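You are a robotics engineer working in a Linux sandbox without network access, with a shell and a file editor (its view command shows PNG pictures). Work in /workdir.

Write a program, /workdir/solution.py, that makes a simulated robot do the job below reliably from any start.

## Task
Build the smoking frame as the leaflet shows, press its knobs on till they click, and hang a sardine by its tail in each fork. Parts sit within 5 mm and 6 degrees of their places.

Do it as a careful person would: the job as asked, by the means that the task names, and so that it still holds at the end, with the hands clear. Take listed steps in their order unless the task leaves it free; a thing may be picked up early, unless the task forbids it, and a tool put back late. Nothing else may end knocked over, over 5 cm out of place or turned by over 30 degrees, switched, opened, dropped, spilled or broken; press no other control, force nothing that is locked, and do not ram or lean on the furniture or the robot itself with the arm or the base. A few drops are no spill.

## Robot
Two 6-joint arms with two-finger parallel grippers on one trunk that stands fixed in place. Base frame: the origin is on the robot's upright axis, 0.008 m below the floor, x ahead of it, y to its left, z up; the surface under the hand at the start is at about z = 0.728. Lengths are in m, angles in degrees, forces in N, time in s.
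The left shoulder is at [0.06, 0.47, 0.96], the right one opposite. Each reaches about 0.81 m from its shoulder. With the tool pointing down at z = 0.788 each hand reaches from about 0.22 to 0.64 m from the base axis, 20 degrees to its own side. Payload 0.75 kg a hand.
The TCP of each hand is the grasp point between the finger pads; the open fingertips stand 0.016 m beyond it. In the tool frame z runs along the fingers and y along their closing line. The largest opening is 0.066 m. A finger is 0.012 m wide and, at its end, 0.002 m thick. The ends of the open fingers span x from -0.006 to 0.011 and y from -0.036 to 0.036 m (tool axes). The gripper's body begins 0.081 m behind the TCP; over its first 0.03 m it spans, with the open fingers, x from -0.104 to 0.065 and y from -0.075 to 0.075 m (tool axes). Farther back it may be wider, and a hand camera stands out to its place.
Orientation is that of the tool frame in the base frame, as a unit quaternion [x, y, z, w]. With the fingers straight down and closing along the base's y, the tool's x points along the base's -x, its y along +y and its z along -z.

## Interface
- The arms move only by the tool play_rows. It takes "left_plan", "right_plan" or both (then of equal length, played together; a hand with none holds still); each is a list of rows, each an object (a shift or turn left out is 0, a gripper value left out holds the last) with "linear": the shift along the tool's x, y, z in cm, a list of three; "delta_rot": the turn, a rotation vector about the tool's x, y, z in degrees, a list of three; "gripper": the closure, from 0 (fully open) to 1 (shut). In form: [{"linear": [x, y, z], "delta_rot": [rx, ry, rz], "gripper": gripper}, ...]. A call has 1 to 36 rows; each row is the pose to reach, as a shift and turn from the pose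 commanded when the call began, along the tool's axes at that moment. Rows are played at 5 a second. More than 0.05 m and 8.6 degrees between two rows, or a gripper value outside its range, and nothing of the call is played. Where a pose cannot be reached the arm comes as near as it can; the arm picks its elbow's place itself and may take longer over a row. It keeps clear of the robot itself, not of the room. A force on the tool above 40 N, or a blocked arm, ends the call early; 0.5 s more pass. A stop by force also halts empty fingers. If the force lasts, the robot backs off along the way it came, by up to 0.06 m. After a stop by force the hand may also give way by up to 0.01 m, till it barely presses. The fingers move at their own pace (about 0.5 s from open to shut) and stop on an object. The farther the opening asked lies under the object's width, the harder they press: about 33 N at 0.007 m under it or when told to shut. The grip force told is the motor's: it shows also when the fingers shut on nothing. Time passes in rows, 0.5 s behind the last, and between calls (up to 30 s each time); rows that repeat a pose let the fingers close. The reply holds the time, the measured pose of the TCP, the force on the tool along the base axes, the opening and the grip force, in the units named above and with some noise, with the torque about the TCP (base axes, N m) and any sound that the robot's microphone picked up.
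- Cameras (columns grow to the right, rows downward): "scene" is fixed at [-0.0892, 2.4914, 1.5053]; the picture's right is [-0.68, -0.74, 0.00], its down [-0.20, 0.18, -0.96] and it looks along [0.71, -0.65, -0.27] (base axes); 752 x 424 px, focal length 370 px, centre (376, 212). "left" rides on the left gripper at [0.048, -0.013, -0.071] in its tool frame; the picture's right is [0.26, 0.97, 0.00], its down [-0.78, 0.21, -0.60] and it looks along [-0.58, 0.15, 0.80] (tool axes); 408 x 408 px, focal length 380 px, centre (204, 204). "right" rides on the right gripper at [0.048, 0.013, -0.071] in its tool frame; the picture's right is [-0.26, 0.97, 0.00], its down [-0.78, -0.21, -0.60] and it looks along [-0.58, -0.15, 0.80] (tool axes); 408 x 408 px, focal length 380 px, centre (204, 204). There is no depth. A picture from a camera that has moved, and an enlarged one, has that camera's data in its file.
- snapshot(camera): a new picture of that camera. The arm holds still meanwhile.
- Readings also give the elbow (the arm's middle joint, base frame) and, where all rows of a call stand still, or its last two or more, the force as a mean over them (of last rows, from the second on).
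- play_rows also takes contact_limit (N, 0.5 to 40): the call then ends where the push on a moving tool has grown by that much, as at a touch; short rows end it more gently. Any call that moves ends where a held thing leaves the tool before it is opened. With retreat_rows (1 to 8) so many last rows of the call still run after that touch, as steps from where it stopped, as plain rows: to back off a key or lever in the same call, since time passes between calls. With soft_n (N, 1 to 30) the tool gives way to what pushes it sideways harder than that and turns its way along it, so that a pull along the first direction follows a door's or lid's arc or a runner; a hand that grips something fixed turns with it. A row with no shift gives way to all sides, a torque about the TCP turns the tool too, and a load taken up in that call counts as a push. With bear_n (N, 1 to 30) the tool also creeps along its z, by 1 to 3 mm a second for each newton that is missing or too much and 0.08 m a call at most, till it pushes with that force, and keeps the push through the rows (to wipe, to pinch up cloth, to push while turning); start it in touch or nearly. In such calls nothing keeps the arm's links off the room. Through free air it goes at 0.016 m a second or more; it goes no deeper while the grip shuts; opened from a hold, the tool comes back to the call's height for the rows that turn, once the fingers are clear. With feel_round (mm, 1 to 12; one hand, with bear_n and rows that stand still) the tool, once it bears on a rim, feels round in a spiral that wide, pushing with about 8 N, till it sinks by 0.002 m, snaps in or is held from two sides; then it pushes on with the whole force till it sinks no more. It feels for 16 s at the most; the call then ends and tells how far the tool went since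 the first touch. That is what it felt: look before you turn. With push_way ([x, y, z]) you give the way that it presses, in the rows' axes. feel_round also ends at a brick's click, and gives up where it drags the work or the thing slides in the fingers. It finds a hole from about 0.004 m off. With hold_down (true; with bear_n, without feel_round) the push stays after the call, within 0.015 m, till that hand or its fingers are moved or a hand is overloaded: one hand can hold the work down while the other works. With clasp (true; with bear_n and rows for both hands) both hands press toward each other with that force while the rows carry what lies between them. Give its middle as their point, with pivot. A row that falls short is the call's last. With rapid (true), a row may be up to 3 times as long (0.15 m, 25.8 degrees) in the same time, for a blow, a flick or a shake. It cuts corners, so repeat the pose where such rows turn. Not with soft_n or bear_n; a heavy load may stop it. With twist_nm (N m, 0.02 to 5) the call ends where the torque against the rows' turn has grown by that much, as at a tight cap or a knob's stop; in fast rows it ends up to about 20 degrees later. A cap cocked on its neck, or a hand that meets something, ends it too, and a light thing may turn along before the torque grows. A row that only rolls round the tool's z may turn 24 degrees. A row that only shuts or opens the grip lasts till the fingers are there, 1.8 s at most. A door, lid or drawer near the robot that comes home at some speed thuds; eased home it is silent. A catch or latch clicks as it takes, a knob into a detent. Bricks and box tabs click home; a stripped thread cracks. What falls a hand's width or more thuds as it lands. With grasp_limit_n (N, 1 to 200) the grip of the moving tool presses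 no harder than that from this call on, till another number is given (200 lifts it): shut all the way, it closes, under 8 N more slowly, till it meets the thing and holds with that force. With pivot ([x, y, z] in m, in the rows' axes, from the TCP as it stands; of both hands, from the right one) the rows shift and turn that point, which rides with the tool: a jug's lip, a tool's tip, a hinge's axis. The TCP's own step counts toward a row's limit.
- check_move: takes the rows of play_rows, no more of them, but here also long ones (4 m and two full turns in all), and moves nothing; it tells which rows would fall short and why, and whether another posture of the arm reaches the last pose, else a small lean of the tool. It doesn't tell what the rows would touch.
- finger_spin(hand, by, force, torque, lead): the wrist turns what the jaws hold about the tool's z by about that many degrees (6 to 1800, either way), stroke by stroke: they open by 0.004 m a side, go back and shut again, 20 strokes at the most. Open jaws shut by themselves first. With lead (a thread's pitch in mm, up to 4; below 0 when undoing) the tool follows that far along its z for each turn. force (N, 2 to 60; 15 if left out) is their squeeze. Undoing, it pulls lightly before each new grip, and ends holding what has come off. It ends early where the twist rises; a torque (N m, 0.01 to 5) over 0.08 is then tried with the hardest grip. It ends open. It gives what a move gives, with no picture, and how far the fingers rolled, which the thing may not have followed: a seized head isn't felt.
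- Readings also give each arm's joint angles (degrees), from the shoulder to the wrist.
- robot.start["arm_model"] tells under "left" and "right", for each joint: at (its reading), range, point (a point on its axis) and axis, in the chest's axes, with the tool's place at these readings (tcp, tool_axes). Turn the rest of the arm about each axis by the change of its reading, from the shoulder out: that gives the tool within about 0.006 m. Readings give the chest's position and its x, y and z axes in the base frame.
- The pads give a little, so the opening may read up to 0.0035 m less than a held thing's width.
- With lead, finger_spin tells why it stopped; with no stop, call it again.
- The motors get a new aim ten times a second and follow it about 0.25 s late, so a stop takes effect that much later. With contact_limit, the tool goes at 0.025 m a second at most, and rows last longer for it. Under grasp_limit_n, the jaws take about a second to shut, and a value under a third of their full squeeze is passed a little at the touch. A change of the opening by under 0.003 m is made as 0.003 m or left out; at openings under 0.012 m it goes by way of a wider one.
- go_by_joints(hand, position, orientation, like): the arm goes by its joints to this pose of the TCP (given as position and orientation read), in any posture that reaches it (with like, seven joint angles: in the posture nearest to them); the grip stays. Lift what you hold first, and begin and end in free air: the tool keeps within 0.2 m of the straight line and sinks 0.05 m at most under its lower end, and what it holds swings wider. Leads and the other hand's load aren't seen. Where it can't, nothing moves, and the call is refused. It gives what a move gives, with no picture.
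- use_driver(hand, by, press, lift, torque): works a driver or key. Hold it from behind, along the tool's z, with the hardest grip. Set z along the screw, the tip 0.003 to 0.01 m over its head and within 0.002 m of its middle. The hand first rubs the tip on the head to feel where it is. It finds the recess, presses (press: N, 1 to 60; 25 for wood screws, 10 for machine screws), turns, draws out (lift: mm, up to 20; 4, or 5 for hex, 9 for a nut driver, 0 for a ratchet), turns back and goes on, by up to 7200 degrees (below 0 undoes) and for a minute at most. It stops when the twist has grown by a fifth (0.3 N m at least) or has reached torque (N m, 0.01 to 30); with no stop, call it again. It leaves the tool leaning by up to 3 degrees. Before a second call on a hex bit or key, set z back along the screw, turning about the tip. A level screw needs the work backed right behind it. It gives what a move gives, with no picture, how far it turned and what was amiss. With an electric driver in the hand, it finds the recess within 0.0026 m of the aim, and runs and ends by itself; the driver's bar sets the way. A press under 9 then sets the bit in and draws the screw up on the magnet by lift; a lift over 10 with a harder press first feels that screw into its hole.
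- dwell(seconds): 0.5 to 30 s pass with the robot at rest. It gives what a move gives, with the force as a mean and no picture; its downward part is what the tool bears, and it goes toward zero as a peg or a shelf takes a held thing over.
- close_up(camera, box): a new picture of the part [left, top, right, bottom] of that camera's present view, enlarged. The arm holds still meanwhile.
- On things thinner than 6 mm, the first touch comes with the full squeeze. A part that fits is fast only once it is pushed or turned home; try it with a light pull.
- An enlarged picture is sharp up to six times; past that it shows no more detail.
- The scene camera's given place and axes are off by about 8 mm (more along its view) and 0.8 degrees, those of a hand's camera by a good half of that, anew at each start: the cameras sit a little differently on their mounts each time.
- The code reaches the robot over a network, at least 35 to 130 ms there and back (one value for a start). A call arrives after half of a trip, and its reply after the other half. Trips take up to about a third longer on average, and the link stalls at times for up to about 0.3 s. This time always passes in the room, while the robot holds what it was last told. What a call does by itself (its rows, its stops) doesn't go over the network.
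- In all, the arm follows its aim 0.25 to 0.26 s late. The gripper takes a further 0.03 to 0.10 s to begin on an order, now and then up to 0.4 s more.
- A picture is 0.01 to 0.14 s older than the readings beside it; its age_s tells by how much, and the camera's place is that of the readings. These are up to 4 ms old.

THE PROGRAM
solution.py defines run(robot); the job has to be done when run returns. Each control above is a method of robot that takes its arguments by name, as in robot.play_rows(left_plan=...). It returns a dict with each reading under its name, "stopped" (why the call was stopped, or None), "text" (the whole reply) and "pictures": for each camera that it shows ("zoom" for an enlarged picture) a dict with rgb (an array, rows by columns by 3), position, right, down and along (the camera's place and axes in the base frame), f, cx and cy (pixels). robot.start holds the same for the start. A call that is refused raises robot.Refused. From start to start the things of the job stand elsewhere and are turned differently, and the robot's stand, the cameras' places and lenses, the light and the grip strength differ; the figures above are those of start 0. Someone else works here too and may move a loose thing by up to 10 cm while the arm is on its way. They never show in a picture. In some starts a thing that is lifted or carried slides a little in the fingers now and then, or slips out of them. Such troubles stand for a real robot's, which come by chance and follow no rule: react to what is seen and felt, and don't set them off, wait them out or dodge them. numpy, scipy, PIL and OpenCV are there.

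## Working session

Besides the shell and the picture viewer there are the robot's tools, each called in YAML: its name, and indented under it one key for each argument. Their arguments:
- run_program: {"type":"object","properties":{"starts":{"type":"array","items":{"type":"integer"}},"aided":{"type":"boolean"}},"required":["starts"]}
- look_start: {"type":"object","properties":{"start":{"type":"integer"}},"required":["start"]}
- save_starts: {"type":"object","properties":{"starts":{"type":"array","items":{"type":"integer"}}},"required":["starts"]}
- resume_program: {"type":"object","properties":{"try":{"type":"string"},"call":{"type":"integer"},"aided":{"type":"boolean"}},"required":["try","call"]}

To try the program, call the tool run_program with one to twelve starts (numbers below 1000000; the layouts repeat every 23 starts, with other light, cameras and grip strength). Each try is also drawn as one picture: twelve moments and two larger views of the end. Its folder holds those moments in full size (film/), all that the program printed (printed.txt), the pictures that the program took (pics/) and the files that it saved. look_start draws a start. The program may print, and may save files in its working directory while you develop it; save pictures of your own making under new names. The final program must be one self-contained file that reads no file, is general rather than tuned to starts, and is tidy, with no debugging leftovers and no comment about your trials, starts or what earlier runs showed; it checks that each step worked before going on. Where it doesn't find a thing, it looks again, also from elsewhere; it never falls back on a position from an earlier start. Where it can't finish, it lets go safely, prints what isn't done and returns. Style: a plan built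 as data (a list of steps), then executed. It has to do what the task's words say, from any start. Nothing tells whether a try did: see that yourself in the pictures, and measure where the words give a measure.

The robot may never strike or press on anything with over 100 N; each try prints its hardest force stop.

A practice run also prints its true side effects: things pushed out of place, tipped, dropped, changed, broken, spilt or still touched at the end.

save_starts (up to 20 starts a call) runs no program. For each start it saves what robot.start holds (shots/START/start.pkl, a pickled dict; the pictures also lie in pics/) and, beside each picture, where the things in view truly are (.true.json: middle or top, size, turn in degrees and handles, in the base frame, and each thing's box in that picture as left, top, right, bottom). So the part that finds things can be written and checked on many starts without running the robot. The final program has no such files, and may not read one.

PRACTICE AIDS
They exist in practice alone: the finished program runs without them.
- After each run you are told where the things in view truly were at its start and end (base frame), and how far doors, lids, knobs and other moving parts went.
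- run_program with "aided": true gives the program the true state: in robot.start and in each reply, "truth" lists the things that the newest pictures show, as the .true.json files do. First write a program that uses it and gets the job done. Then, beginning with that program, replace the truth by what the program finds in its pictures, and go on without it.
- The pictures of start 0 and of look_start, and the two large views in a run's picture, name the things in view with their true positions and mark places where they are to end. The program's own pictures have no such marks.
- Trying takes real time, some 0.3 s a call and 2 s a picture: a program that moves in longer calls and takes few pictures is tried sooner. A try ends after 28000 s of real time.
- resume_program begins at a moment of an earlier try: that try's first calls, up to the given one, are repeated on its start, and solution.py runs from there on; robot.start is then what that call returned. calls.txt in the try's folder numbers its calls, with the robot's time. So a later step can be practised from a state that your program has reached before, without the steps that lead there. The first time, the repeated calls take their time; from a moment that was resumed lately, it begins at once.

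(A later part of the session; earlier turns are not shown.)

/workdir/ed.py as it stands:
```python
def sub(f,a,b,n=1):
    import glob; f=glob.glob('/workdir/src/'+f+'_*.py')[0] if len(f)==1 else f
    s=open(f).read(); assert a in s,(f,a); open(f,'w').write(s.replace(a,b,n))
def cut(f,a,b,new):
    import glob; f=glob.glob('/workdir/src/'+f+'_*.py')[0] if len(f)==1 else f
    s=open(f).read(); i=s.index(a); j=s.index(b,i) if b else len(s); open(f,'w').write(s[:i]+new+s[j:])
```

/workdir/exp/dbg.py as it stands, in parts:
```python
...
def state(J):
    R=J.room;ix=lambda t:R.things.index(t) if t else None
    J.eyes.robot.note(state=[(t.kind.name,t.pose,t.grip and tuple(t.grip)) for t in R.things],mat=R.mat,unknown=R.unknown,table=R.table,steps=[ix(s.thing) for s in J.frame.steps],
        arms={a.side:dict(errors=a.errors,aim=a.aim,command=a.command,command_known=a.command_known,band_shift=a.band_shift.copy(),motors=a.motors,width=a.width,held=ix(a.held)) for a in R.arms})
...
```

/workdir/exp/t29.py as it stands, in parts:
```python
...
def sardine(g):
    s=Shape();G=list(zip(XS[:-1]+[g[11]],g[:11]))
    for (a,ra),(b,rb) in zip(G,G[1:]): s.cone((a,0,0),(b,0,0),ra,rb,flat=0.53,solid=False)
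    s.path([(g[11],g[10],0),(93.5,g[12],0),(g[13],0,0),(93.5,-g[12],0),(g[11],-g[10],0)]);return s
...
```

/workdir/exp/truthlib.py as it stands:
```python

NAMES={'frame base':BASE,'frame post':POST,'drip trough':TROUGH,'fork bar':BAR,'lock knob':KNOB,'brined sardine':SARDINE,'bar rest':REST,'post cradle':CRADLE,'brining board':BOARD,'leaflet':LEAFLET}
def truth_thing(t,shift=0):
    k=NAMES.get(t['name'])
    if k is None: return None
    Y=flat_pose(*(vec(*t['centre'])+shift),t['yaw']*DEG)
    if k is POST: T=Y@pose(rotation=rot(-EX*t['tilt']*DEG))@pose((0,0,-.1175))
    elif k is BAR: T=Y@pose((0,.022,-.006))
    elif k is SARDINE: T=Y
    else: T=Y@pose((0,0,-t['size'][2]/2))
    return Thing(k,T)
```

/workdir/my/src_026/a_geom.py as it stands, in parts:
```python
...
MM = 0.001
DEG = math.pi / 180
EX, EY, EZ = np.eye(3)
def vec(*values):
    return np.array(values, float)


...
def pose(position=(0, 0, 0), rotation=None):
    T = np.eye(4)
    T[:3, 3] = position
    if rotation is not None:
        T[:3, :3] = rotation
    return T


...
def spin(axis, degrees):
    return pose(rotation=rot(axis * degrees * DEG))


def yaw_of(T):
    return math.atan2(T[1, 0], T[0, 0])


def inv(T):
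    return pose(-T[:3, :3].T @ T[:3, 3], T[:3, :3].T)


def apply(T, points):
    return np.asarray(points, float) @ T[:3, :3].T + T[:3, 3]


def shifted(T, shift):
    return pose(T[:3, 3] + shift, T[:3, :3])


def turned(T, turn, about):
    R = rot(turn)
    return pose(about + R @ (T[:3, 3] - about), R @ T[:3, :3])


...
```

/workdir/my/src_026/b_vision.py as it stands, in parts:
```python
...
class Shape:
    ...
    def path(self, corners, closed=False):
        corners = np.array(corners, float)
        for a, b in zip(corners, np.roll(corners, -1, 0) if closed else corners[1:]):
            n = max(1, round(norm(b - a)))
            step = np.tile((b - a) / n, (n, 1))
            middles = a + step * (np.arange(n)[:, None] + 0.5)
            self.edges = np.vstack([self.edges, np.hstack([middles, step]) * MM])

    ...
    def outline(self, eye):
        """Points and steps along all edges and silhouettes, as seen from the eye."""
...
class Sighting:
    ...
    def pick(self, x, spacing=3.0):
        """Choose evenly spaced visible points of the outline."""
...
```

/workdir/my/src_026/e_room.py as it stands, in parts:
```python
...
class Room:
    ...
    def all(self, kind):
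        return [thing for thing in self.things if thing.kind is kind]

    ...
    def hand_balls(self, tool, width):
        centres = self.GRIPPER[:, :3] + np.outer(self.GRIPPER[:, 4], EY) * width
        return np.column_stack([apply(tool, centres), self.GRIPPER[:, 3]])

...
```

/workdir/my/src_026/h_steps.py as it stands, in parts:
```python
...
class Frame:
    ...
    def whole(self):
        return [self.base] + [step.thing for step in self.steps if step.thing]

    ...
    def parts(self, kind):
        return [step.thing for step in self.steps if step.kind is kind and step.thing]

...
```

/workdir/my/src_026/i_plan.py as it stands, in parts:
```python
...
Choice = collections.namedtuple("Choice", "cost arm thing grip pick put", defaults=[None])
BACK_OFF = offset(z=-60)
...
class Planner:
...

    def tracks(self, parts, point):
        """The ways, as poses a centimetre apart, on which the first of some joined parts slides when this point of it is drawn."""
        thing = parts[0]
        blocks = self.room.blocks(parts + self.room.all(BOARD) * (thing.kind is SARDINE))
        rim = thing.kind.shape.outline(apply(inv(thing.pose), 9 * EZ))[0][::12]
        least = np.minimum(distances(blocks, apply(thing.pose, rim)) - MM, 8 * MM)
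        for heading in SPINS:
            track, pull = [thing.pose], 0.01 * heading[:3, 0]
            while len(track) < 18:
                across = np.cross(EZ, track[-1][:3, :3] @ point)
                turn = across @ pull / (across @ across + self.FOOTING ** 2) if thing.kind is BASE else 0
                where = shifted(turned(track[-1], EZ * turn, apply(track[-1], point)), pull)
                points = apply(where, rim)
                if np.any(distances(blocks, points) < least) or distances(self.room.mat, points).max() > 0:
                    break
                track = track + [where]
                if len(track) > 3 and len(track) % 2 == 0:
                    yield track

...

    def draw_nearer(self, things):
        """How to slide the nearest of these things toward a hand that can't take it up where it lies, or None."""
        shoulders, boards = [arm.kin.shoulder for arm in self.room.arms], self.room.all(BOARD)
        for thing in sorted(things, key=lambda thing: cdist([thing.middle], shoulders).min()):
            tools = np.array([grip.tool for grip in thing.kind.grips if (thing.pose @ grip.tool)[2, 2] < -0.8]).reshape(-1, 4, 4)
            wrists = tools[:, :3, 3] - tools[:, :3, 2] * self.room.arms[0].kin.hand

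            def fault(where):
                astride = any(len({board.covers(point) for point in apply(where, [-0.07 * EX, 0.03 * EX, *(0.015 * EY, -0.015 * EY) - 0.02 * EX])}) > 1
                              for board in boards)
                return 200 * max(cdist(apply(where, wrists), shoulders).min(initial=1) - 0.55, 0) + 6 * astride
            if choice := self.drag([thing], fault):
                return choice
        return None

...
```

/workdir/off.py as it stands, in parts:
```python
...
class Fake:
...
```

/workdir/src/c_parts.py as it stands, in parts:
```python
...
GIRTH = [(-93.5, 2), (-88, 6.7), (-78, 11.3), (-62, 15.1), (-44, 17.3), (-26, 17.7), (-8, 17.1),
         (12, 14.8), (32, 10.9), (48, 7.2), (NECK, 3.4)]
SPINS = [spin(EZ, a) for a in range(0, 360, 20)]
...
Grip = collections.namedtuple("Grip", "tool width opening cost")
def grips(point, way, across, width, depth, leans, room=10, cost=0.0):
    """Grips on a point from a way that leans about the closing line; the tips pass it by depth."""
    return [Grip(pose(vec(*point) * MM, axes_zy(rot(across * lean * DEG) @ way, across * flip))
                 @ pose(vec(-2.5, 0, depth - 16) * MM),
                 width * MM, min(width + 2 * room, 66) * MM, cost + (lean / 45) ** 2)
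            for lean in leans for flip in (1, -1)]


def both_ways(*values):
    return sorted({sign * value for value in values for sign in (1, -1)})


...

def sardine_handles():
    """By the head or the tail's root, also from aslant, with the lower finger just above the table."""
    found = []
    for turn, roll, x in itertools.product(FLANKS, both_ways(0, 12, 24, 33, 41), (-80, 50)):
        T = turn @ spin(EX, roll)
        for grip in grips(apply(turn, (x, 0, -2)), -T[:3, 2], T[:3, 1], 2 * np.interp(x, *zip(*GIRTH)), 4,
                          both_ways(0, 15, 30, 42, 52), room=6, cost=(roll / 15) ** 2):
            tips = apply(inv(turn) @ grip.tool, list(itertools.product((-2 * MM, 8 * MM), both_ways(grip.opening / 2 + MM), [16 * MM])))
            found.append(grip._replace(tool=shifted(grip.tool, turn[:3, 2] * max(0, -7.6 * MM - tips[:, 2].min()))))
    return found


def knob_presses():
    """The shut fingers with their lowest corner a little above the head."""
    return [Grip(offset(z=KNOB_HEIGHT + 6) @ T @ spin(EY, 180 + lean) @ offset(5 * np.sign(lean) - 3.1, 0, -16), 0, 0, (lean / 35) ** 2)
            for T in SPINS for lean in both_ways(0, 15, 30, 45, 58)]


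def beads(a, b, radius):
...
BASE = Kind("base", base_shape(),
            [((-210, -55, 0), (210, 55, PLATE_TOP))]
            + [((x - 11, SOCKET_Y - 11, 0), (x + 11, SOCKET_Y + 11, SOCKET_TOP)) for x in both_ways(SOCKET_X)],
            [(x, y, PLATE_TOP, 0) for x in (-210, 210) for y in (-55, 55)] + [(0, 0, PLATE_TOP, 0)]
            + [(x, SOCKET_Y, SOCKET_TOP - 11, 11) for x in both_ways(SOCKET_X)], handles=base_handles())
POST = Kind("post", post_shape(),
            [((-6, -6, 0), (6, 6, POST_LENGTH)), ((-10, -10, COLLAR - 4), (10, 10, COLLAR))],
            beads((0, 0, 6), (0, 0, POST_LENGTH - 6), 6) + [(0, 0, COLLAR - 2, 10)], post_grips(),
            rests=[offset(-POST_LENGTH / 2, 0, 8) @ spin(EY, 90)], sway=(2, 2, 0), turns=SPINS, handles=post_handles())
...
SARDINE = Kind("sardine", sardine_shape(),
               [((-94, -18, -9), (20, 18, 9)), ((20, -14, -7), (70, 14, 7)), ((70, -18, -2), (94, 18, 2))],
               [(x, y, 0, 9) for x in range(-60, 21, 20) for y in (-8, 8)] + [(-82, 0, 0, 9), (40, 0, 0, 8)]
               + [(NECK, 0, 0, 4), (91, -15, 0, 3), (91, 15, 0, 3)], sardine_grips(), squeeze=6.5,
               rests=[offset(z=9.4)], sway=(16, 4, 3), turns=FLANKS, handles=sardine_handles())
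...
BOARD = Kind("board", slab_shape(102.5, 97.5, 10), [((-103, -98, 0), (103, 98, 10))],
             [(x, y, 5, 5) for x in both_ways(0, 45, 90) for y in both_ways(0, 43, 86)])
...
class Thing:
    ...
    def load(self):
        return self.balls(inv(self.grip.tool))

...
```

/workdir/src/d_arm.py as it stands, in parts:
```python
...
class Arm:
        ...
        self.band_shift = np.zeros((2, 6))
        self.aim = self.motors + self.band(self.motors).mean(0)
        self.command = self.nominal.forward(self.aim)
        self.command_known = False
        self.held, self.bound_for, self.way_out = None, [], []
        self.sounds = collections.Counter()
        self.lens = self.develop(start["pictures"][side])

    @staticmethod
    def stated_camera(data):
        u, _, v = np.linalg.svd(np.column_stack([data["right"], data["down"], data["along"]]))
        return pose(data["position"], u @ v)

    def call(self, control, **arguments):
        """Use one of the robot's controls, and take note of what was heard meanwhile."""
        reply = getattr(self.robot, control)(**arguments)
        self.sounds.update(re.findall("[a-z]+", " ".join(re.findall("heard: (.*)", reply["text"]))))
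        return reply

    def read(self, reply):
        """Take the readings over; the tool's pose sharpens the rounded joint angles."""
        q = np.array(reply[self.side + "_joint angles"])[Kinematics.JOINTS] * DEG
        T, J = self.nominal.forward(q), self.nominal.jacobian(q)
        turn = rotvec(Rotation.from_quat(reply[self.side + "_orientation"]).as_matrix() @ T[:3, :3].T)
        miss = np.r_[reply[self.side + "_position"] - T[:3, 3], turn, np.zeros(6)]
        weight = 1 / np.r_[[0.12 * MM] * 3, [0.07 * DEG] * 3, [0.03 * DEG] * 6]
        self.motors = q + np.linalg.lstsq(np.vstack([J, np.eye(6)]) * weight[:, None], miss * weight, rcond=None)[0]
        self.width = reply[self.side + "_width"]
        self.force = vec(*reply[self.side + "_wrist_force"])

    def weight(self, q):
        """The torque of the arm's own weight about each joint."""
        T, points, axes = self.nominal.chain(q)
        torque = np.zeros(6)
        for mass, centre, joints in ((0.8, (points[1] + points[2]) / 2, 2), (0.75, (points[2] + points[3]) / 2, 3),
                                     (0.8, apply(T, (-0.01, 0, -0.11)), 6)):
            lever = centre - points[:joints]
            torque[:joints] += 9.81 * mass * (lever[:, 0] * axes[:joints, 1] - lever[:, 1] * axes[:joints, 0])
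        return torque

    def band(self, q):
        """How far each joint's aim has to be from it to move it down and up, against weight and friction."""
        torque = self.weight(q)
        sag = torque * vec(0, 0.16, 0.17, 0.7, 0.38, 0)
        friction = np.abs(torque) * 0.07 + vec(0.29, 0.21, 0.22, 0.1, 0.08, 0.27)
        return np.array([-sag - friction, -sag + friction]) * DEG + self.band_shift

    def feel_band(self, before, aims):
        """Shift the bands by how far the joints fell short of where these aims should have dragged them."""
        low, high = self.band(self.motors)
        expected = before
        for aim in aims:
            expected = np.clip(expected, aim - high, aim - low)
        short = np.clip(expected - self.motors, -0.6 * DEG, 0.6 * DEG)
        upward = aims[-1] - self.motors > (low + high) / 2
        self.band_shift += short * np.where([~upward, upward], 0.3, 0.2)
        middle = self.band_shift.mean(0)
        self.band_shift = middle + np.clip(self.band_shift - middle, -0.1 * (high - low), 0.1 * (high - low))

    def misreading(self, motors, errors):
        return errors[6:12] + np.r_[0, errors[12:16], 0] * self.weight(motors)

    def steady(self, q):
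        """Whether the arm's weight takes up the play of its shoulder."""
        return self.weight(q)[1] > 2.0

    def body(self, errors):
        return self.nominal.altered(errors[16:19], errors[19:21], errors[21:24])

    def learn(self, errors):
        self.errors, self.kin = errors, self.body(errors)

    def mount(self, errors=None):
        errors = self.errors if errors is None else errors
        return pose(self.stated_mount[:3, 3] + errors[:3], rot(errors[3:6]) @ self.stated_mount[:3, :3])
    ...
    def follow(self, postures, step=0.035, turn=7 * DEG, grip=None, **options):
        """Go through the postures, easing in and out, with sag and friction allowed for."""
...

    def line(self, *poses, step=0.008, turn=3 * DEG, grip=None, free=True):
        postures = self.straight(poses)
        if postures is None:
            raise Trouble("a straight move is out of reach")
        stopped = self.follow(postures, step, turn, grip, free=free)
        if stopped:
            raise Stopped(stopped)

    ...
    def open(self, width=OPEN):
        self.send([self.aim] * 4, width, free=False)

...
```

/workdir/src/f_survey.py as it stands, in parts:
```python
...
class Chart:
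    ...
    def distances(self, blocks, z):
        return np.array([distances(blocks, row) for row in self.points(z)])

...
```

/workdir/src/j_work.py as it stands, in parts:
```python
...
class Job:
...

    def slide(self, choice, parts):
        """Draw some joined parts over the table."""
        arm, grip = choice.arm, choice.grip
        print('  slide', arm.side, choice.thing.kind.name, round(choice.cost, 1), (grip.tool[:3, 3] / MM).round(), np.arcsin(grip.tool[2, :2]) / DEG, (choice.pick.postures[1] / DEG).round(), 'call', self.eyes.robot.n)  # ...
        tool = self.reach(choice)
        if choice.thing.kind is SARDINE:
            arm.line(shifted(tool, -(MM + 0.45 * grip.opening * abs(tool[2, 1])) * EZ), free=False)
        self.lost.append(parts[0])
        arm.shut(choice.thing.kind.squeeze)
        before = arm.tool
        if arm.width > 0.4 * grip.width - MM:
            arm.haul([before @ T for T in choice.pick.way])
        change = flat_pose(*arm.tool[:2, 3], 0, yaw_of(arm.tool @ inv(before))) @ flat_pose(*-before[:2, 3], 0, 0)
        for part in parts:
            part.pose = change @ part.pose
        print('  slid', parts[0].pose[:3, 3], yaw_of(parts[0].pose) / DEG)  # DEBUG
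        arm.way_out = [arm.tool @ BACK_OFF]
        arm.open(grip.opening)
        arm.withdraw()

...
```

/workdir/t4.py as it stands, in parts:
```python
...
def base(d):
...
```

View /workdir/my/a.png

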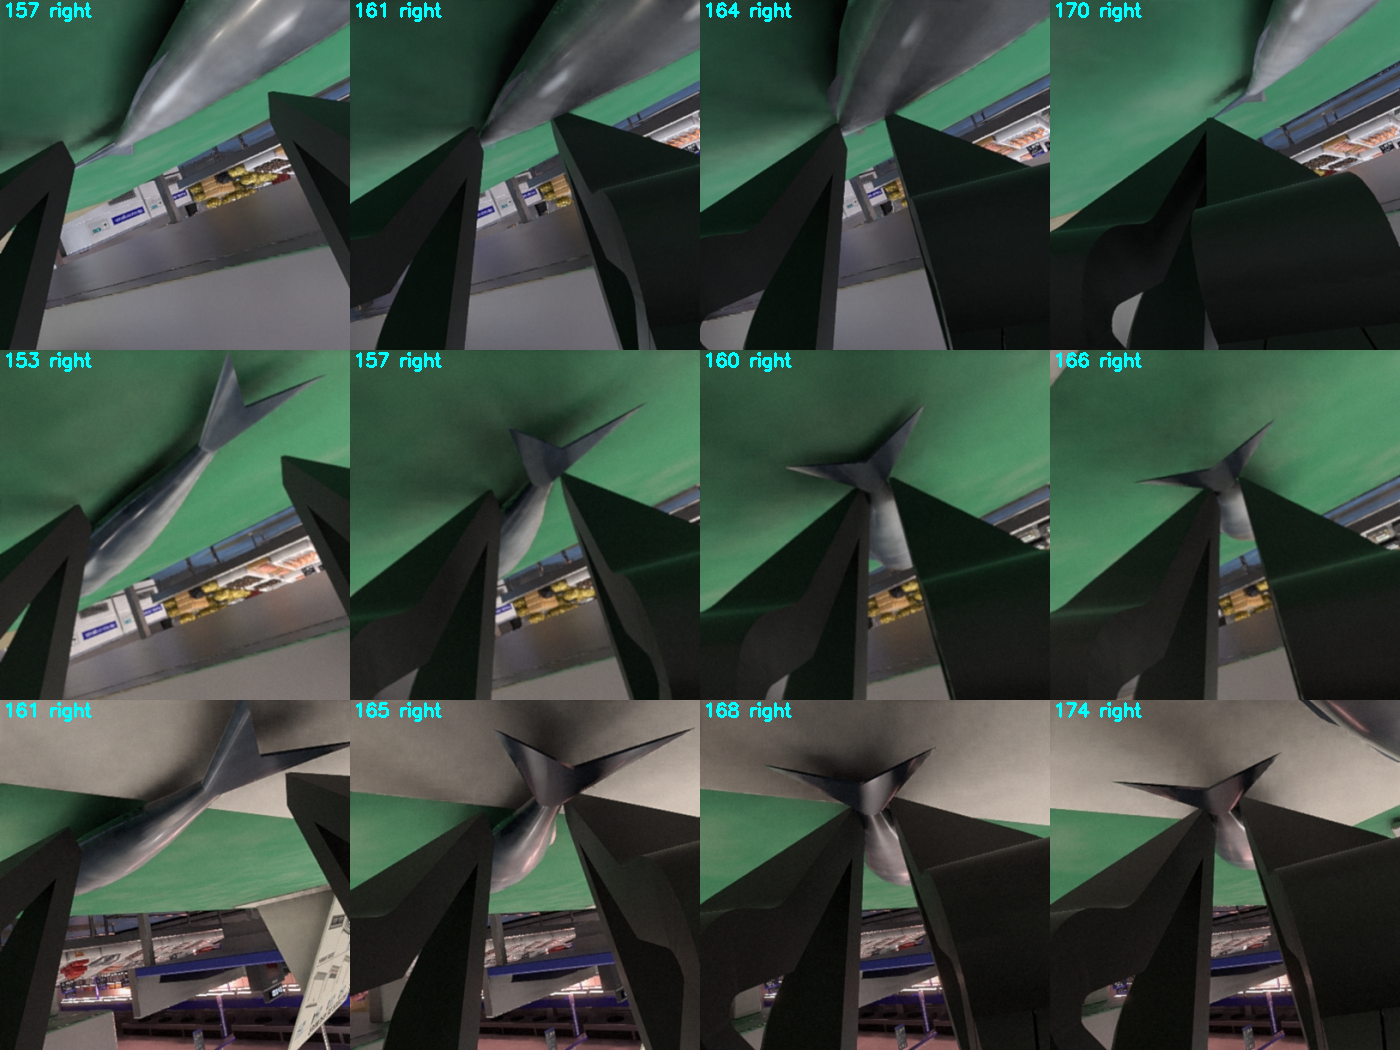

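```bash
cd /workdir && cat > /tmp/e.py <<'EOF'
from ed import *
cut('c','def sardine_handles():','def knob_presses():','''def sardine_handles():
    """By the head or the tail's root, with the lower fingertip at several heights.

    A hand that comes from askew behind that end turns the fish into line as it shuts.
    """
    found = []
    for end, skew, roll in itertools.product((-72, 48), both_ways(0, 25, 42, 52), both_ways(0, 6, 12)):
        x, T = end * (1 - abs(skew) / 200), spin(EZ, skew) @ spin(EX, roll)
        leans = np.sign(end) * (vec(30, 42, 50) if skew else vec(-20, 0, 15, 30, 42, 50))
        for grip in grips((x, 0, -4.5), -T[:3, 2], T[:3, 1], 2 * np.interp(x, *zip(*GIRTH)), 2, leans,
                          room=6 + abs(skew) / 2.5, cost=(roll / 10) ** 2 + (skew / 40) ** 4 + (end < 0)):
            lowest = apply(grip.tool, np.array(list(itertools.product((-2, 8), both_ways(grip.opening / 2 / MM + 1), [16]))) * MM)[:, 2].min()
            found += [grip._replace(tool=shifted(grip.tool, (z * MM - lowest) * EZ), cost=grip.cost + k ** 2)
                      for k, z in enumerate((-7, -2.5, 2))]
    return found


''')
cut('i','    def tracks(self','    def draw_nearer(','''    @staticmethod
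    def handles(thing):
        """Each grip by which a thing can be drawn, with how the thing is moved by the fingers' shutting."""
        if thing.kind is not SARDINE:
            return [(grip, np.eye(4)) for grip in thing.kind.handles]
        level, found = spin(EX, -math.atan2(thing.pose[2, 1], thing.pose[2, 2]) / DEG), []
        for grip in SARDINE.handles:
            skew = math.atan(-grip.tool[0, 1] / grip.tool[1, 1])
            found.append((grip._replace(tool=level @ grip.tool), turned(np.eye(4), EZ * skew, thing.point(55 * np.sign(grip.tool[0, 3]), 0, 0))))
        return found

    def tracks(self, parts, start, point):
        """The ways, as poses a centimetre apart, on which the first of some joined parts slides when this point of it is drawn."""
        thing = parts[0]
        blocks = self.room.blocks(parts + self.room.all(BOARD) * (thing.kind is SARDINE))
        rim = thing.kind.shape.outline(apply(inv(thing.pose), 9 * EZ))[0][::12]
        least = np.minimum(distances(blocks, apply(thing.pose, rim)) - MM, 8 * MM)
        for heading in SPINS:
            track, pull = [start], 0.01 * heading[:3, 0]
            while len(track) < 18:
                across = np.cross(EZ, track[-1][:3, :3] @ point)
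                turn = across @ pull / (across @ across + self.FOOTING ** 2) if thing.kind is BASE else 0
                where = shifted(turned(track[-1], EZ * turn, apply(track[-1], point)), pull)
                points = apply(where, rim)
                if np.any(distances(blocks, points) < least) or distances(self.room.mat, points).max() > 0:
                    break
                track = track + [where]
                if len(track) > 3 and len(track) % 2 == 0:
                    yield track

    def drag(self, parts, fault):
        """How to slide some joined parts so that the fault of the first one's pose gets much smaller, or None."""
        thing, best, tracks = parts[0], None, {}
        rise = (self.room.table + 0.028 - thing.pose[2, 3]) * EZ * (thing.kind is SARDINE)
        rate = functools.partial(self.rate, margin=1.5 * DEG)
        for part, arm in itertools.product(parts, self.room.arms):
            gauge, free = self.room.gauge(without=[part]), self.room.gauge(without=parts)
            for grip, swing in self.handles(part) if part is thing or part.kind is POST else ():
                tool = part.pose @ grip.tool
                start = tool[2, 2] < -0.4 and rate(arm, [tool @ BACK_OFF, tool], grip.opening, gauge)
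                if not start:
                    continue
                local = inv(swing @ thing.pose) @ tool
                point = apply(local, vec(2.5, 0, 9) * MM).round(2) * (thing.kind is BASE)
                key = (*point, *swing[:2].round(3).ravel())
                if key not in tracks:
                    tracks[key] = sorted(((fault(track[-1]) + len(track) / 5, track) for track in self.tracks(parts, swing @ thing.pose, point)
                                          if fault(track[-1]) < fault(thing.pose) - 3), key=lambda pair: pair[0])
                for cost, track in tracks[key]:
                    if best and cost + grip.cost + start.cost > best.cost:
                        break
                    tools = [shifted(where @ local, rise) for where in track]
                    option = rate(arm, [tool @ BACK_OFF] + tools[1::2] + [tools[-1] @ BACK_OFF], grip.opening, free)
                    cost += grip.cost + max(start.cost, option.cost) if option else math.inf
                    if cost < (best.cost if best else math.inf):
                        best = Choice(cost, arm, part, grip, option._replace(way=[inv(tool) @ T for T in tools]))
        return best

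''')
sub('j','''            arm.line(shifted(tool, -(MM + 0.45 * grip.opening * abs(tool[2, 1])) * EZ), free=False)
''','''            self.gather(arm, choice.thing, grip, tool)
''')
sub('j','''    def slide(self, choice, parts):''','''    def gather(self, arm, sardine, grip, tool):
        """Narrow the fingers on a sardine by stages, while their tips come down to where it lies."""
        _, _, z, radius = self.room.hand_balls(tool, grip.width).T
        sink = (z - radius).min() - (sardine.point(grip.tool[0, 3] / MM, 0, 0)[2] - 11 * MM)
        for stage, width in enumerate(np.linspace(grip.opening, grip.width + 5 * MM, 5)[1:], 1):
            arm.line(shifted(tool, -sink * stage / 4 * EZ), grip=width, free=False, grasp_limit_n=SARDINE.squeeze)

    def slide(self, choice, parts):''')
sub('d','''    def line(self, *poses, step=0.008, turn=3 * DEG, grip=None, free=True):''','''    def line(self, *poses, step=0.008, turn=3 * DEG, **options):''')
sub('d','''self.follow(postures, step, turn, grip, free=free)''','''self.follow(postures, step, turn, **options)''')
EOF
PYTHONPATH=. python3 /tmp/e.py; cat > exp/state.py <<'EOF'
import os; os.environ['OMP_NUM_THREADS']='1';os.environ['OPENBLAS_NUM_THREADS']='1'
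import sys; sys.path.insert(0,'/workdir')
from off import *
exec(open('/workdir/exp/truthlib.py').read())
KN={k.name:k for k in NAMES.values()}
def job(run,call=10**9):
    log,pics=load(run);J=Job(Fake(log,pics));R=J.room
    S=[e['kw'] for e in log if e['name']=='note' and 'state' in e['kw'] and e['n']<=call][-1]
    R.things=[Thing(KN[n],T) for n,T,g in S['state']];R.mat,R.unknown,R.table=S['mat'],S['unknown'],S['table']
    for t,(n,T,g) in zip(R.things,S['state']): t.grip=g and Grip(*g)
    for s,k in zip(J.frame.steps,S['steps']):
        if k is not None: s.thing=R.things[k];s.done=True
    J.frame.base=R.all(BASE)[0]
    for s in J.frame.steps:
        if s.thing:
            x=apply(inv(J.frame.base.pose),s.thing.middle)[0]/MM;o=min([o for o in J.frame.steps if o.kind is s.kind],key=lambda o:abs(o.x-x));s.x,o.x=o.x,s.x
    for a in R.arms:
        d=dict(S['arms'][a.side]);a.learn(d.pop('errors'));h=d.pop('held');a.__dict__.update(d);a.held=None if h is None else R.things[h]
    return J
def say(c):
    if not c: return None
    T=c.thing.pose@c.grip.tool
    return f'{c.arm.side} {c.thing.kind.name} cost {c.cost:.1f} at {(c.grip.tool[:3,3]/MM).round()} skew {math.degrees(math.atan(-c.grip.tool[0,1]/(c.grip.tool[1,1]+1e-9))):.0f} lean/roll {(np.arcsin(T[2,:2])/DEG).round()} q {(c.pick.postures[1]/DEG).round()}'+(f' n {len(c.pick.way)}' if isinstance(c.pick.way,list) else '')
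EOF
cat > exp/t55.py <<'EOF'
exec(open('/workdir/exp/state.py').read())
for a in sys.argv[1:]:
    r,_,n=a.partition(':');J=job(r,int(n or 10**9));t0=time.time()
    for t in J.room.all(SARDINE):
        if t not in J.frame.whole(): print(a,t.pose[:3,3].round(3),round(yaw_of(t.pose)/DEG),say(J.planner.draw_nearer([t])),round(time.time()-t0,1))
EOF
python3 exp/t55.py 027_start15:808 027_start16 027_start10:711 027_start3:920 027_start17:757 027_start0:749 027_start20:739 027_start15 027_start10 027_start17
```

```text
027_start15:808 [ 0.743 -0.316  0.727] 116 right sardine cost 9.4 at [39.  7. 14.] skew 52 lean/roll [-43.   4.] q [  21.   61.   58.  135.  -28. -111.] n 12 0.4
027_start16 [ 0.76  -0.402  0.727] 78 right sardine cost 7.6 at [-63.  10.  11.] skew -44 lean/roll [-44. -10.] q [  -6.   61.   61. -124.  -28.   90.] n 14 0.8
027_start10:711 [0.683 0.13  0.745] 89 left sardine cost 19.8 at [45.  4. 16.] skew 25 lean/roll [-30.  12.] q [ 20.  64.  44.  20.  43. -60.] n 16 0.3
027_start10:711 [ 0.791 -0.508  0.739] -144 right sardine cost 5.9 at [51. -4. 12.] skew -25 lean/roll [-46.   4.] q [ -11.   60.   59. -131.  -25.  121.] n 14 2.1
027_start10:711 [0.614 0.131 0.745] 84 left sardine cost 3.9 at [57.  1.  9.] skew 0 lean/roll [30. -6.] q [17. 61. 51. 33. 60. 85.] n 8 2.5
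027_start3:920 [ 0.753 -0.376  0.73 ] -74 right sardine cost 14.7 at [-57. -10.  19.] skew 53 lean/roll [ 28. -13.] q [  14.   62.   48.  -12.   39. -133.] n 12 0.2
027_start17:757 [ 0.705 -0.131  0.74 ] -28 right sardine cost 5.7 at [-71.  -6.  12.] skew 25 lean/roll [-43.   9.] q [  39.   60.   57.  134.  -32. -101.] n 10 0.5
027_start0:749 [ 0.716 -0.137  0.74 ] -164 right sardine cost 4.8 at [56. -1. 12.] skew -0 lean/roll [-38.  -6.] q [ 33.  60.  56. -29.  32.  35.] n 14 0.8
027_start20:739 [ 0.743 -0.334  0.729] 53 right sardine cost 3.2 at [-67.   3.  11.] skew -25 lean/roll [-28.  -1.] q [  5.  56.  61.  18.  37. -36.] n 6 0.7
027_start20:739 [0.709 0.416 0.729] 77 left sardine cost 6.5 at [-70.   4.  19.] skew -25 lean/roll [28. 12.] q [ 18.  59.  57. -33.  47. -87.] n 8 1.1
027_start15 [ 0.759 -0.313  0.726] 112 right sardine cost 15.3 at [39.  9. 21.] skew 52 lean/roll [-50.  10.] q [ 22.  63.  58. 114. -25. -84.] n 14 0.2
027_start10 [0.737 0.136 0.736] 94 None 0.1
027_start10 [0.562 0.175 0.745] 89 None 1.1
027_start17 [ 0.74  -0.137  0.735] -31 right sardine cost 14.7 at [-63.  -6.  22.] skew 42 lean/roll [-48.   7.] q [  34.   63.   52.  142.  -20. -123.] n 14 0.3
```

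```bash
cd /workdir && wc -l src/*.py && cat build.sh && cat src/i_plan.py
```

```text
   193 src/a_geom.py
   371 src/b_vision.py
   296 src/c_parts.py
   368 src/d_arm.py
   158 src/e_room.py
   341 src/f_survey.py
   210 src/g_eyes.py
   229 src/h_steps.py
   237 src/i_plan.py
   326 src/j_work.py
  2729 total
#!/bin/bash
cd /workdir; cat src/[a-y]_*.py exp/truthlib.py exp/dbg.py $1 exp/harness.py > solution.py; python3 -m py_compile solution.py


# ---------------------------------------------------------------------------
# Choosing the arm, the grip and the way for a step
# ---------------------------------------------------------------------------

Option = collections.namedtuple("Option", "cost postures way")
Choice = collections.namedtuple("Choice", "cost arm thing grip pick put", defaults=[None])
BACK_OFF = offset(z=-60)


def lifted(tool):
    """The tool's poses that lift a thing clear."""
    return [shifted(tool, 0.025 * EZ), shifted(tool @ BACK_OFF, 0.025 * EZ)]


class Planner:
    FOOTING = 0.17   # how far from its middle the base rubs on the mat

    def __init__(self, room):
        self.room, self.rng = room, np.random.default_rng(2)
        self.whim = 0   # chance added to costs, so that a step that failed is tried in another way

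    @staticmethod
    def strain(arm, q, margin):
        """How ill a posture suits fine work."""
        return ((20 * DEG / q[4]) ** 6 + (32 * DEG / (q[2] - arm.kin.crank)) ** 4
                + (2 * margin / arm.kin.slack(q)) ** 2 + 2 * (not arm.steady(q)))

    def rate(self, arm, tools, opening, gauge, way=None, margin=4 * DEG):
        """The best postures that take the tool through these poses, or None."""
        options = []
        for q in arm.kin.solutions(tools[0], margin):
            run = [q]
            for T in tools[1:]:
                q = arm.kin.nearest(T, q, margin)
                if q is None or np.abs(q - run[-1]).max() > 50 * DEG or q[4] * run[0][4] < 0:
                    break
                run.append(q)
            else:
                options.append(Option(max(self.strain(arm, q, margin) for q in run) + 0.1 * (q[3] ** 2 + q[5] ** 2), run, way))
        best = min(options, key=lambda option: option.cost, default=None)
        if best is None or best.cost > 15:
            return None
        balls = np.vstack([self.room.balls(arm, q, opening) for q in best.postures])
        swelling = (gauge(balls) / balls[:, 3]).min()
        if swelling < 0.15:
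            return None
        return best._replace(cost=best.cost + 5 * max(1 - swelling, 0) ** 2 + self.whim * self.rng.random())

    def lift(self, arm, where, grip, gauge):
        """How the arm takes a thing up from this pose with a grip, or lays it down there; None if it can't."""
        tool = where @ grip.tool
        if tool[2, 2] > -0.45 or abs(tool[2, 1]) > 0.7:
            return None
        option = self.rate(arm, [tool @ BACK_OFF, tool] + lifted(tool), grip.opening, gauge, where)
        return option and option._replace(cost=option.cost + grip.cost + 6 * tool[2, 1] ** 2)

    def picks(self, arm, thing):
        """For each grip with which the arm can take the thing up, how."""
        gauge = self.room.gauge(without=[thing])
        options = {k: self.lift(arm, thing.pose, grip, gauge) for k, grip in enumerate(thing.kind.grips)}
        return {k: option for k, option in options.items() if option}

    def putting(self, arm, step):
        """A function that tells how the arm can put a thing in its place with a grip, if it can."""
        place, gauge, known = step.place(), self.room.gauge(without=[arm.held]), {}

        def best(grip, ways=step.ways):
            options = []
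            for way in ways:
                tools = [place @ T @ grip.tool for T in way.path]
                key = (tools[0].round(4) + 0.0).tobytes()
                if key not in known:
                    known[key] = self.rate(arm, tools + [tools[-1] @ BACK_OFF], grip.opening, gauge)
                if known[key]:
                    options.append(known[key]._replace(cost=known[key].cost + way.cost, way=way))
            return min(options, key=lambda option: option.cost, default=None)
        return best

    def table(self, steps, things):
        """For each step and each thing, the best choice or None."""
        choices = [[[] for _ in things] for _ in steps]
        for arm in self.room.arms:
            picks = [self.picks(arm, thing) for thing in things]
            for step, row in zip(steps, choices):
                putting = self.putting(arm, step)
                puts = {k: putting(step.kind.grips[k]) for k in set().union(*picks)}
                for thing, options, cell in zip(things, picks, row):
                    cell += [Choice(pick.cost + puts[k].cost, arm, thing, step.kind.grips[k], pick, puts[k])
                             for k, pick in options.items() if puts[k]]
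        return [[min(cell, key=lambda choice: choice.cost, default=None) for cell in row] for row in choices]

    def match(self, steps, things):
        """Share the things out among the steps; for each step, its thing and the choice, if there is one."""
        table = self.table(steps[:len(things)], things)
        _, order = optimize.linear_sum_assignment([[choice.cost if choice else 100 for choice in row] for row in table])
        return [(step, things[k], row[k]) for step, row, k in zip(steps, table, order)]

    def puts(self, step):
        """The cost, the arm and the grip of each way to put a thing in its place, the best one first."""
        return sorted(((put.cost + grip.cost, arm, grip) for arm in self.room.arms
                       for grip, put in zip(step.kind.grips, map(self.putting(arm, step), step.kind.grips)) if put),
                      key=lambda way: way[0])

    def pressing(self, knob):
        """How to bring shut fingers over a knob."""
        gauge, choices = self.room.gauge(), []
        for arm, grip in itertools.product(self.room.arms, knob_presses()):
            option = self.rate(arm, [knob.pose @ grip.tool @ BACK_OFF, knob.pose @ grip.tool], 0, gauge)
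            if option:
                choices.append(Choice(option.cost + grip.cost, arm, knob, grip, option))
        if not choices:
            raise Trouble("no hand reaches the knob")
        return min(choices, key=lambda choice: choice.cost)

    def roundabout(self, step, things, limit):
        """How to take up one of the things so that it can be handed over for the step, or None."""
        for thing in things:
            holds = [Choice(pick.cost, arm, thing, thing.kind.grips[k], pick)
                     for arm in self.room.arms for k, pick in self.picks(arm, thing).items()]
            if holds and (relay := self.relay(step, holds, limit)):
                return relay[0]
        return None

    @staticmethod
    def handles(thing):
        """Each grip by which a thing can be drawn, with how the thing is moved by the fingers' shutting."""
        if thing.kind is not SARDINE:
            return [(grip, np.eye(4)) for grip in thing.kind.handles]
        level, found = spin(EX, -math.atan2(thing.pose[2, 1], thing.pose[2, 2]) / DEG), []
        for grip in SARDINE.handles:
            skew = math.atan(-grip.tool[0, 1] / grip.tool[1, 1])
            found.append((grip._replace(tool=level @ grip.tool), turned(np.eye(4), EZ * skew, thing.point(55 * np.sign(grip.tool[0, 3]), 0, 0))))
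        return found

    def tracks(self, parts, start, point):
        """The ways, as poses a centimetre apart, on which the first of some joined parts slides when this point of it is drawn."""
        thing = parts[0]
        blocks = self.room.blocks(parts + self.room.all(BOARD) * (thing.kind is SARDINE))
        rim = thing.kind.shape.outline(apply(inv(thing.pose), 9 * EZ))[0][::12]
        least = np.minimum(distances(blocks, apply(thing.pose, rim)) - MM, 8 * MM)
        for heading in SPINS:
            track, pull = [start], 0.01 * heading[:3, 0]
            while len(track) < 18:
                across = np.cross(EZ, track[-1][:3, :3] @ point)
                turn = across @ pull / (across @ across + self.FOOTING ** 2) if thing.kind is BASE else 0
                where = shifted(turned(track[-1], EZ * turn, apply(track[-1], point)), pull)
                points = apply(where, rim)
                if np.any(distances(blocks, points) < least) or distances(self.room.mat, points).max() > 0:
                    break
                track = track + [where]
                if len(track) > 3 and len(track) % 2 == 0:
                    yield track

    def drag(self, parts, fault):
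        """How to slide some joined parts so that the fault of the first one's pose gets much smaller, or None."""
        thing, best, tracks = parts[0], None, {}
        rise = (self.room.table + 0.028 - thing.pose[2, 3]) * EZ * (thing.kind is SARDINE)
        rate = functools.partial(self.rate, margin=1.5 * DEG)
        for part, arm in itertools.product(parts, self.room.arms):
            gauge, free = self.room.gauge(without=[part]), self.room.gauge(without=parts)
            for grip, swing in self.handles(part) if part is thing or part.kind is POST else ():
                tool = part.pose @ grip.tool
                start = tool[2, 2] < -0.4 and rate(arm, [tool @ BACK_OFF, tool], grip.opening, gauge)
                if not start:
                    continue
                local = inv(swing @ thing.pose) @ tool
                point = apply(local, vec(2.5, 0, 9) * MM).round(2) * (thing.kind is BASE)
                key = (*point, *swing[:2].round(3).ravel())
                if key not in tracks:
                    tracks[key] = sorted(((fault(track[-1]) + len(track) / 5, track) for track in self.tracks(parts, swing @ thing.pose, point)
                                          if fault(track[-1]) < fault(thing.pose) - 3), key=lambda pair: pair[0])
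                for cost, track in tracks[key]:
                    if best and cost + grip.cost + start.cost > best.cost:
                        break
                    tools = [shifted(where @ local, rise) for where in track]
                    option = rate(arm, [tool @ BACK_OFF] + tools[1::2] + [tools[-1] @ BACK_OFF], grip.opening, free)
                    cost += grip.cost + max(start.cost, option.cost) if option else math.inf
                    if cost < (best.cost if best else math.inf):
                        best = Choice(cost, arm, part, grip, option._replace(way=[inv(tool) @ T for T in tools]))
        return best

    def draw_nearer(self, things):
        """How to slide the nearest of these things toward a hand that can't take it up where it lies, or None."""
        shoulders, boards = [arm.kin.shoulder for arm in self.room.arms], self.room.all(BOARD)
        for thing in sorted(things, key=lambda thing: cdist([thing.middle], shoulders).min()):
            tools = np.array([grip.tool for grip in thing.kind.grips if (thing.pose @ grip.tool)[2, 2] < -0.8]).reshape(-1, 4, 4)
            wrists = tools[:, :3, 3] - tools[:, :3, 2] * self.room.arms[0].kin.hand

            def fault(where):
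                astride = any(len({board.covers(point) for point in apply(where, [-0.07 * EX, 0.03 * EX, *(0.015 * EY, -0.015 * EY) - 0.02 * EX])}) > 1
                              for board in boards)
                return 200 * max(cdist(apply(where, wrists), shoulders).min(initial=1) - 0.55, 0) + 6 * astride
            if choice := self.drag([thing], fault):
                return choice
        return None

    def bring_round(self, frame):
        """How to slide the frame nearer, and to lie across the way ahead with its forks toward the robot if they nearly are."""
        base = frame.base
        ends = vec((SOCKET_X, 0, 0), (-SOCKET_X, 0, 0)) * MM
        goal = apply(flat_pose(0.44, *base.pose[1:3, 3], math.pi / 2 * np.sign(base.pose[1, 0] - 0.6)), ends)
        return self.drag(frame.whole(), lambda where: 200 * norm(((apply(where, ends) - goal) * (1, 0.5, 0)).ravel()))

    def landings(self, thing):
        """Poses in which the thing can be laid on the mat with room round it, the nearer ones first."""
        room, rng, chart = self.room, np.random.default_rng(3), Chart((0.1, -1.1), (1.1, 1.1), 0.005)
        free = np.minimum(chart.distances(room.blocks([thing]), room.table + 0.01), -chart.distances(room.mat, room.table) - 0.01)
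        spots = rng.uniform((0.25, -0.7, 0), (0.75, 0.7, 2 * math.pi), (60000, 3))
        found = []
        for rest in thing.kind.rests[:2]:
            x, y, _, radius = thing.balls(rest).T
            balls = (spots[:, :1] + 1j * spots[:, 1:2]) + (x + 1j * y) * np.exp(1j * spots[:, 2:])
            fits = spots[(chart.at(free, np.dstack([balls.real, balls.imag])) - radius).min(1) > 0.015]
            _, unlike = np.unique((fits / (0.03, 0.04, 20 * DEG)).round(), axis=0, return_index=True)
            found += [flat_pose(x, y, room.table, yaw) @ rest for x, y, yaw in fits[unlike]]
        return sorted(found, key=lambda where: norm(where[:2, 3] - (0.3, 0)) + 0.15 * rng.random())

    def relay(self, step, holds, limit=math.inf):
        """The best of these holds on a thing and how to lay it down, for a hand to put it in its place at less than the limit; or None."""
        thing, found = holds[0].thing, []
        gauge = self.room.gauge(without=[thing])
        onward = [way for way in self.puts(step) if way[0] < limit]
        holds = sorted(holds, key=lambda hold: hold.cost)
        for where in self.landings(thing) if onward else []:
            ups = ((cost, self.lift(arm, where, grip, gauge)) for cost, arm, grip in onward)
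            up = next((2 * cost + option.cost for cost, option in ups if option), None)
            for hold in holds if up else []:
                turn = min(step.kind.turns, key=lambda T: (where @ T @ hold.grip.tool)[2, 2])
                down = self.lift(hold.arm, where @ turn, hold.grip, gauge)
                if down:
                    found.append((hold.cost + down.cost + up, hold, down))
                    break
            if len(found) >= 25:
                break
        return min(found, key=lambda way: way[0])[1:] if found else None
```

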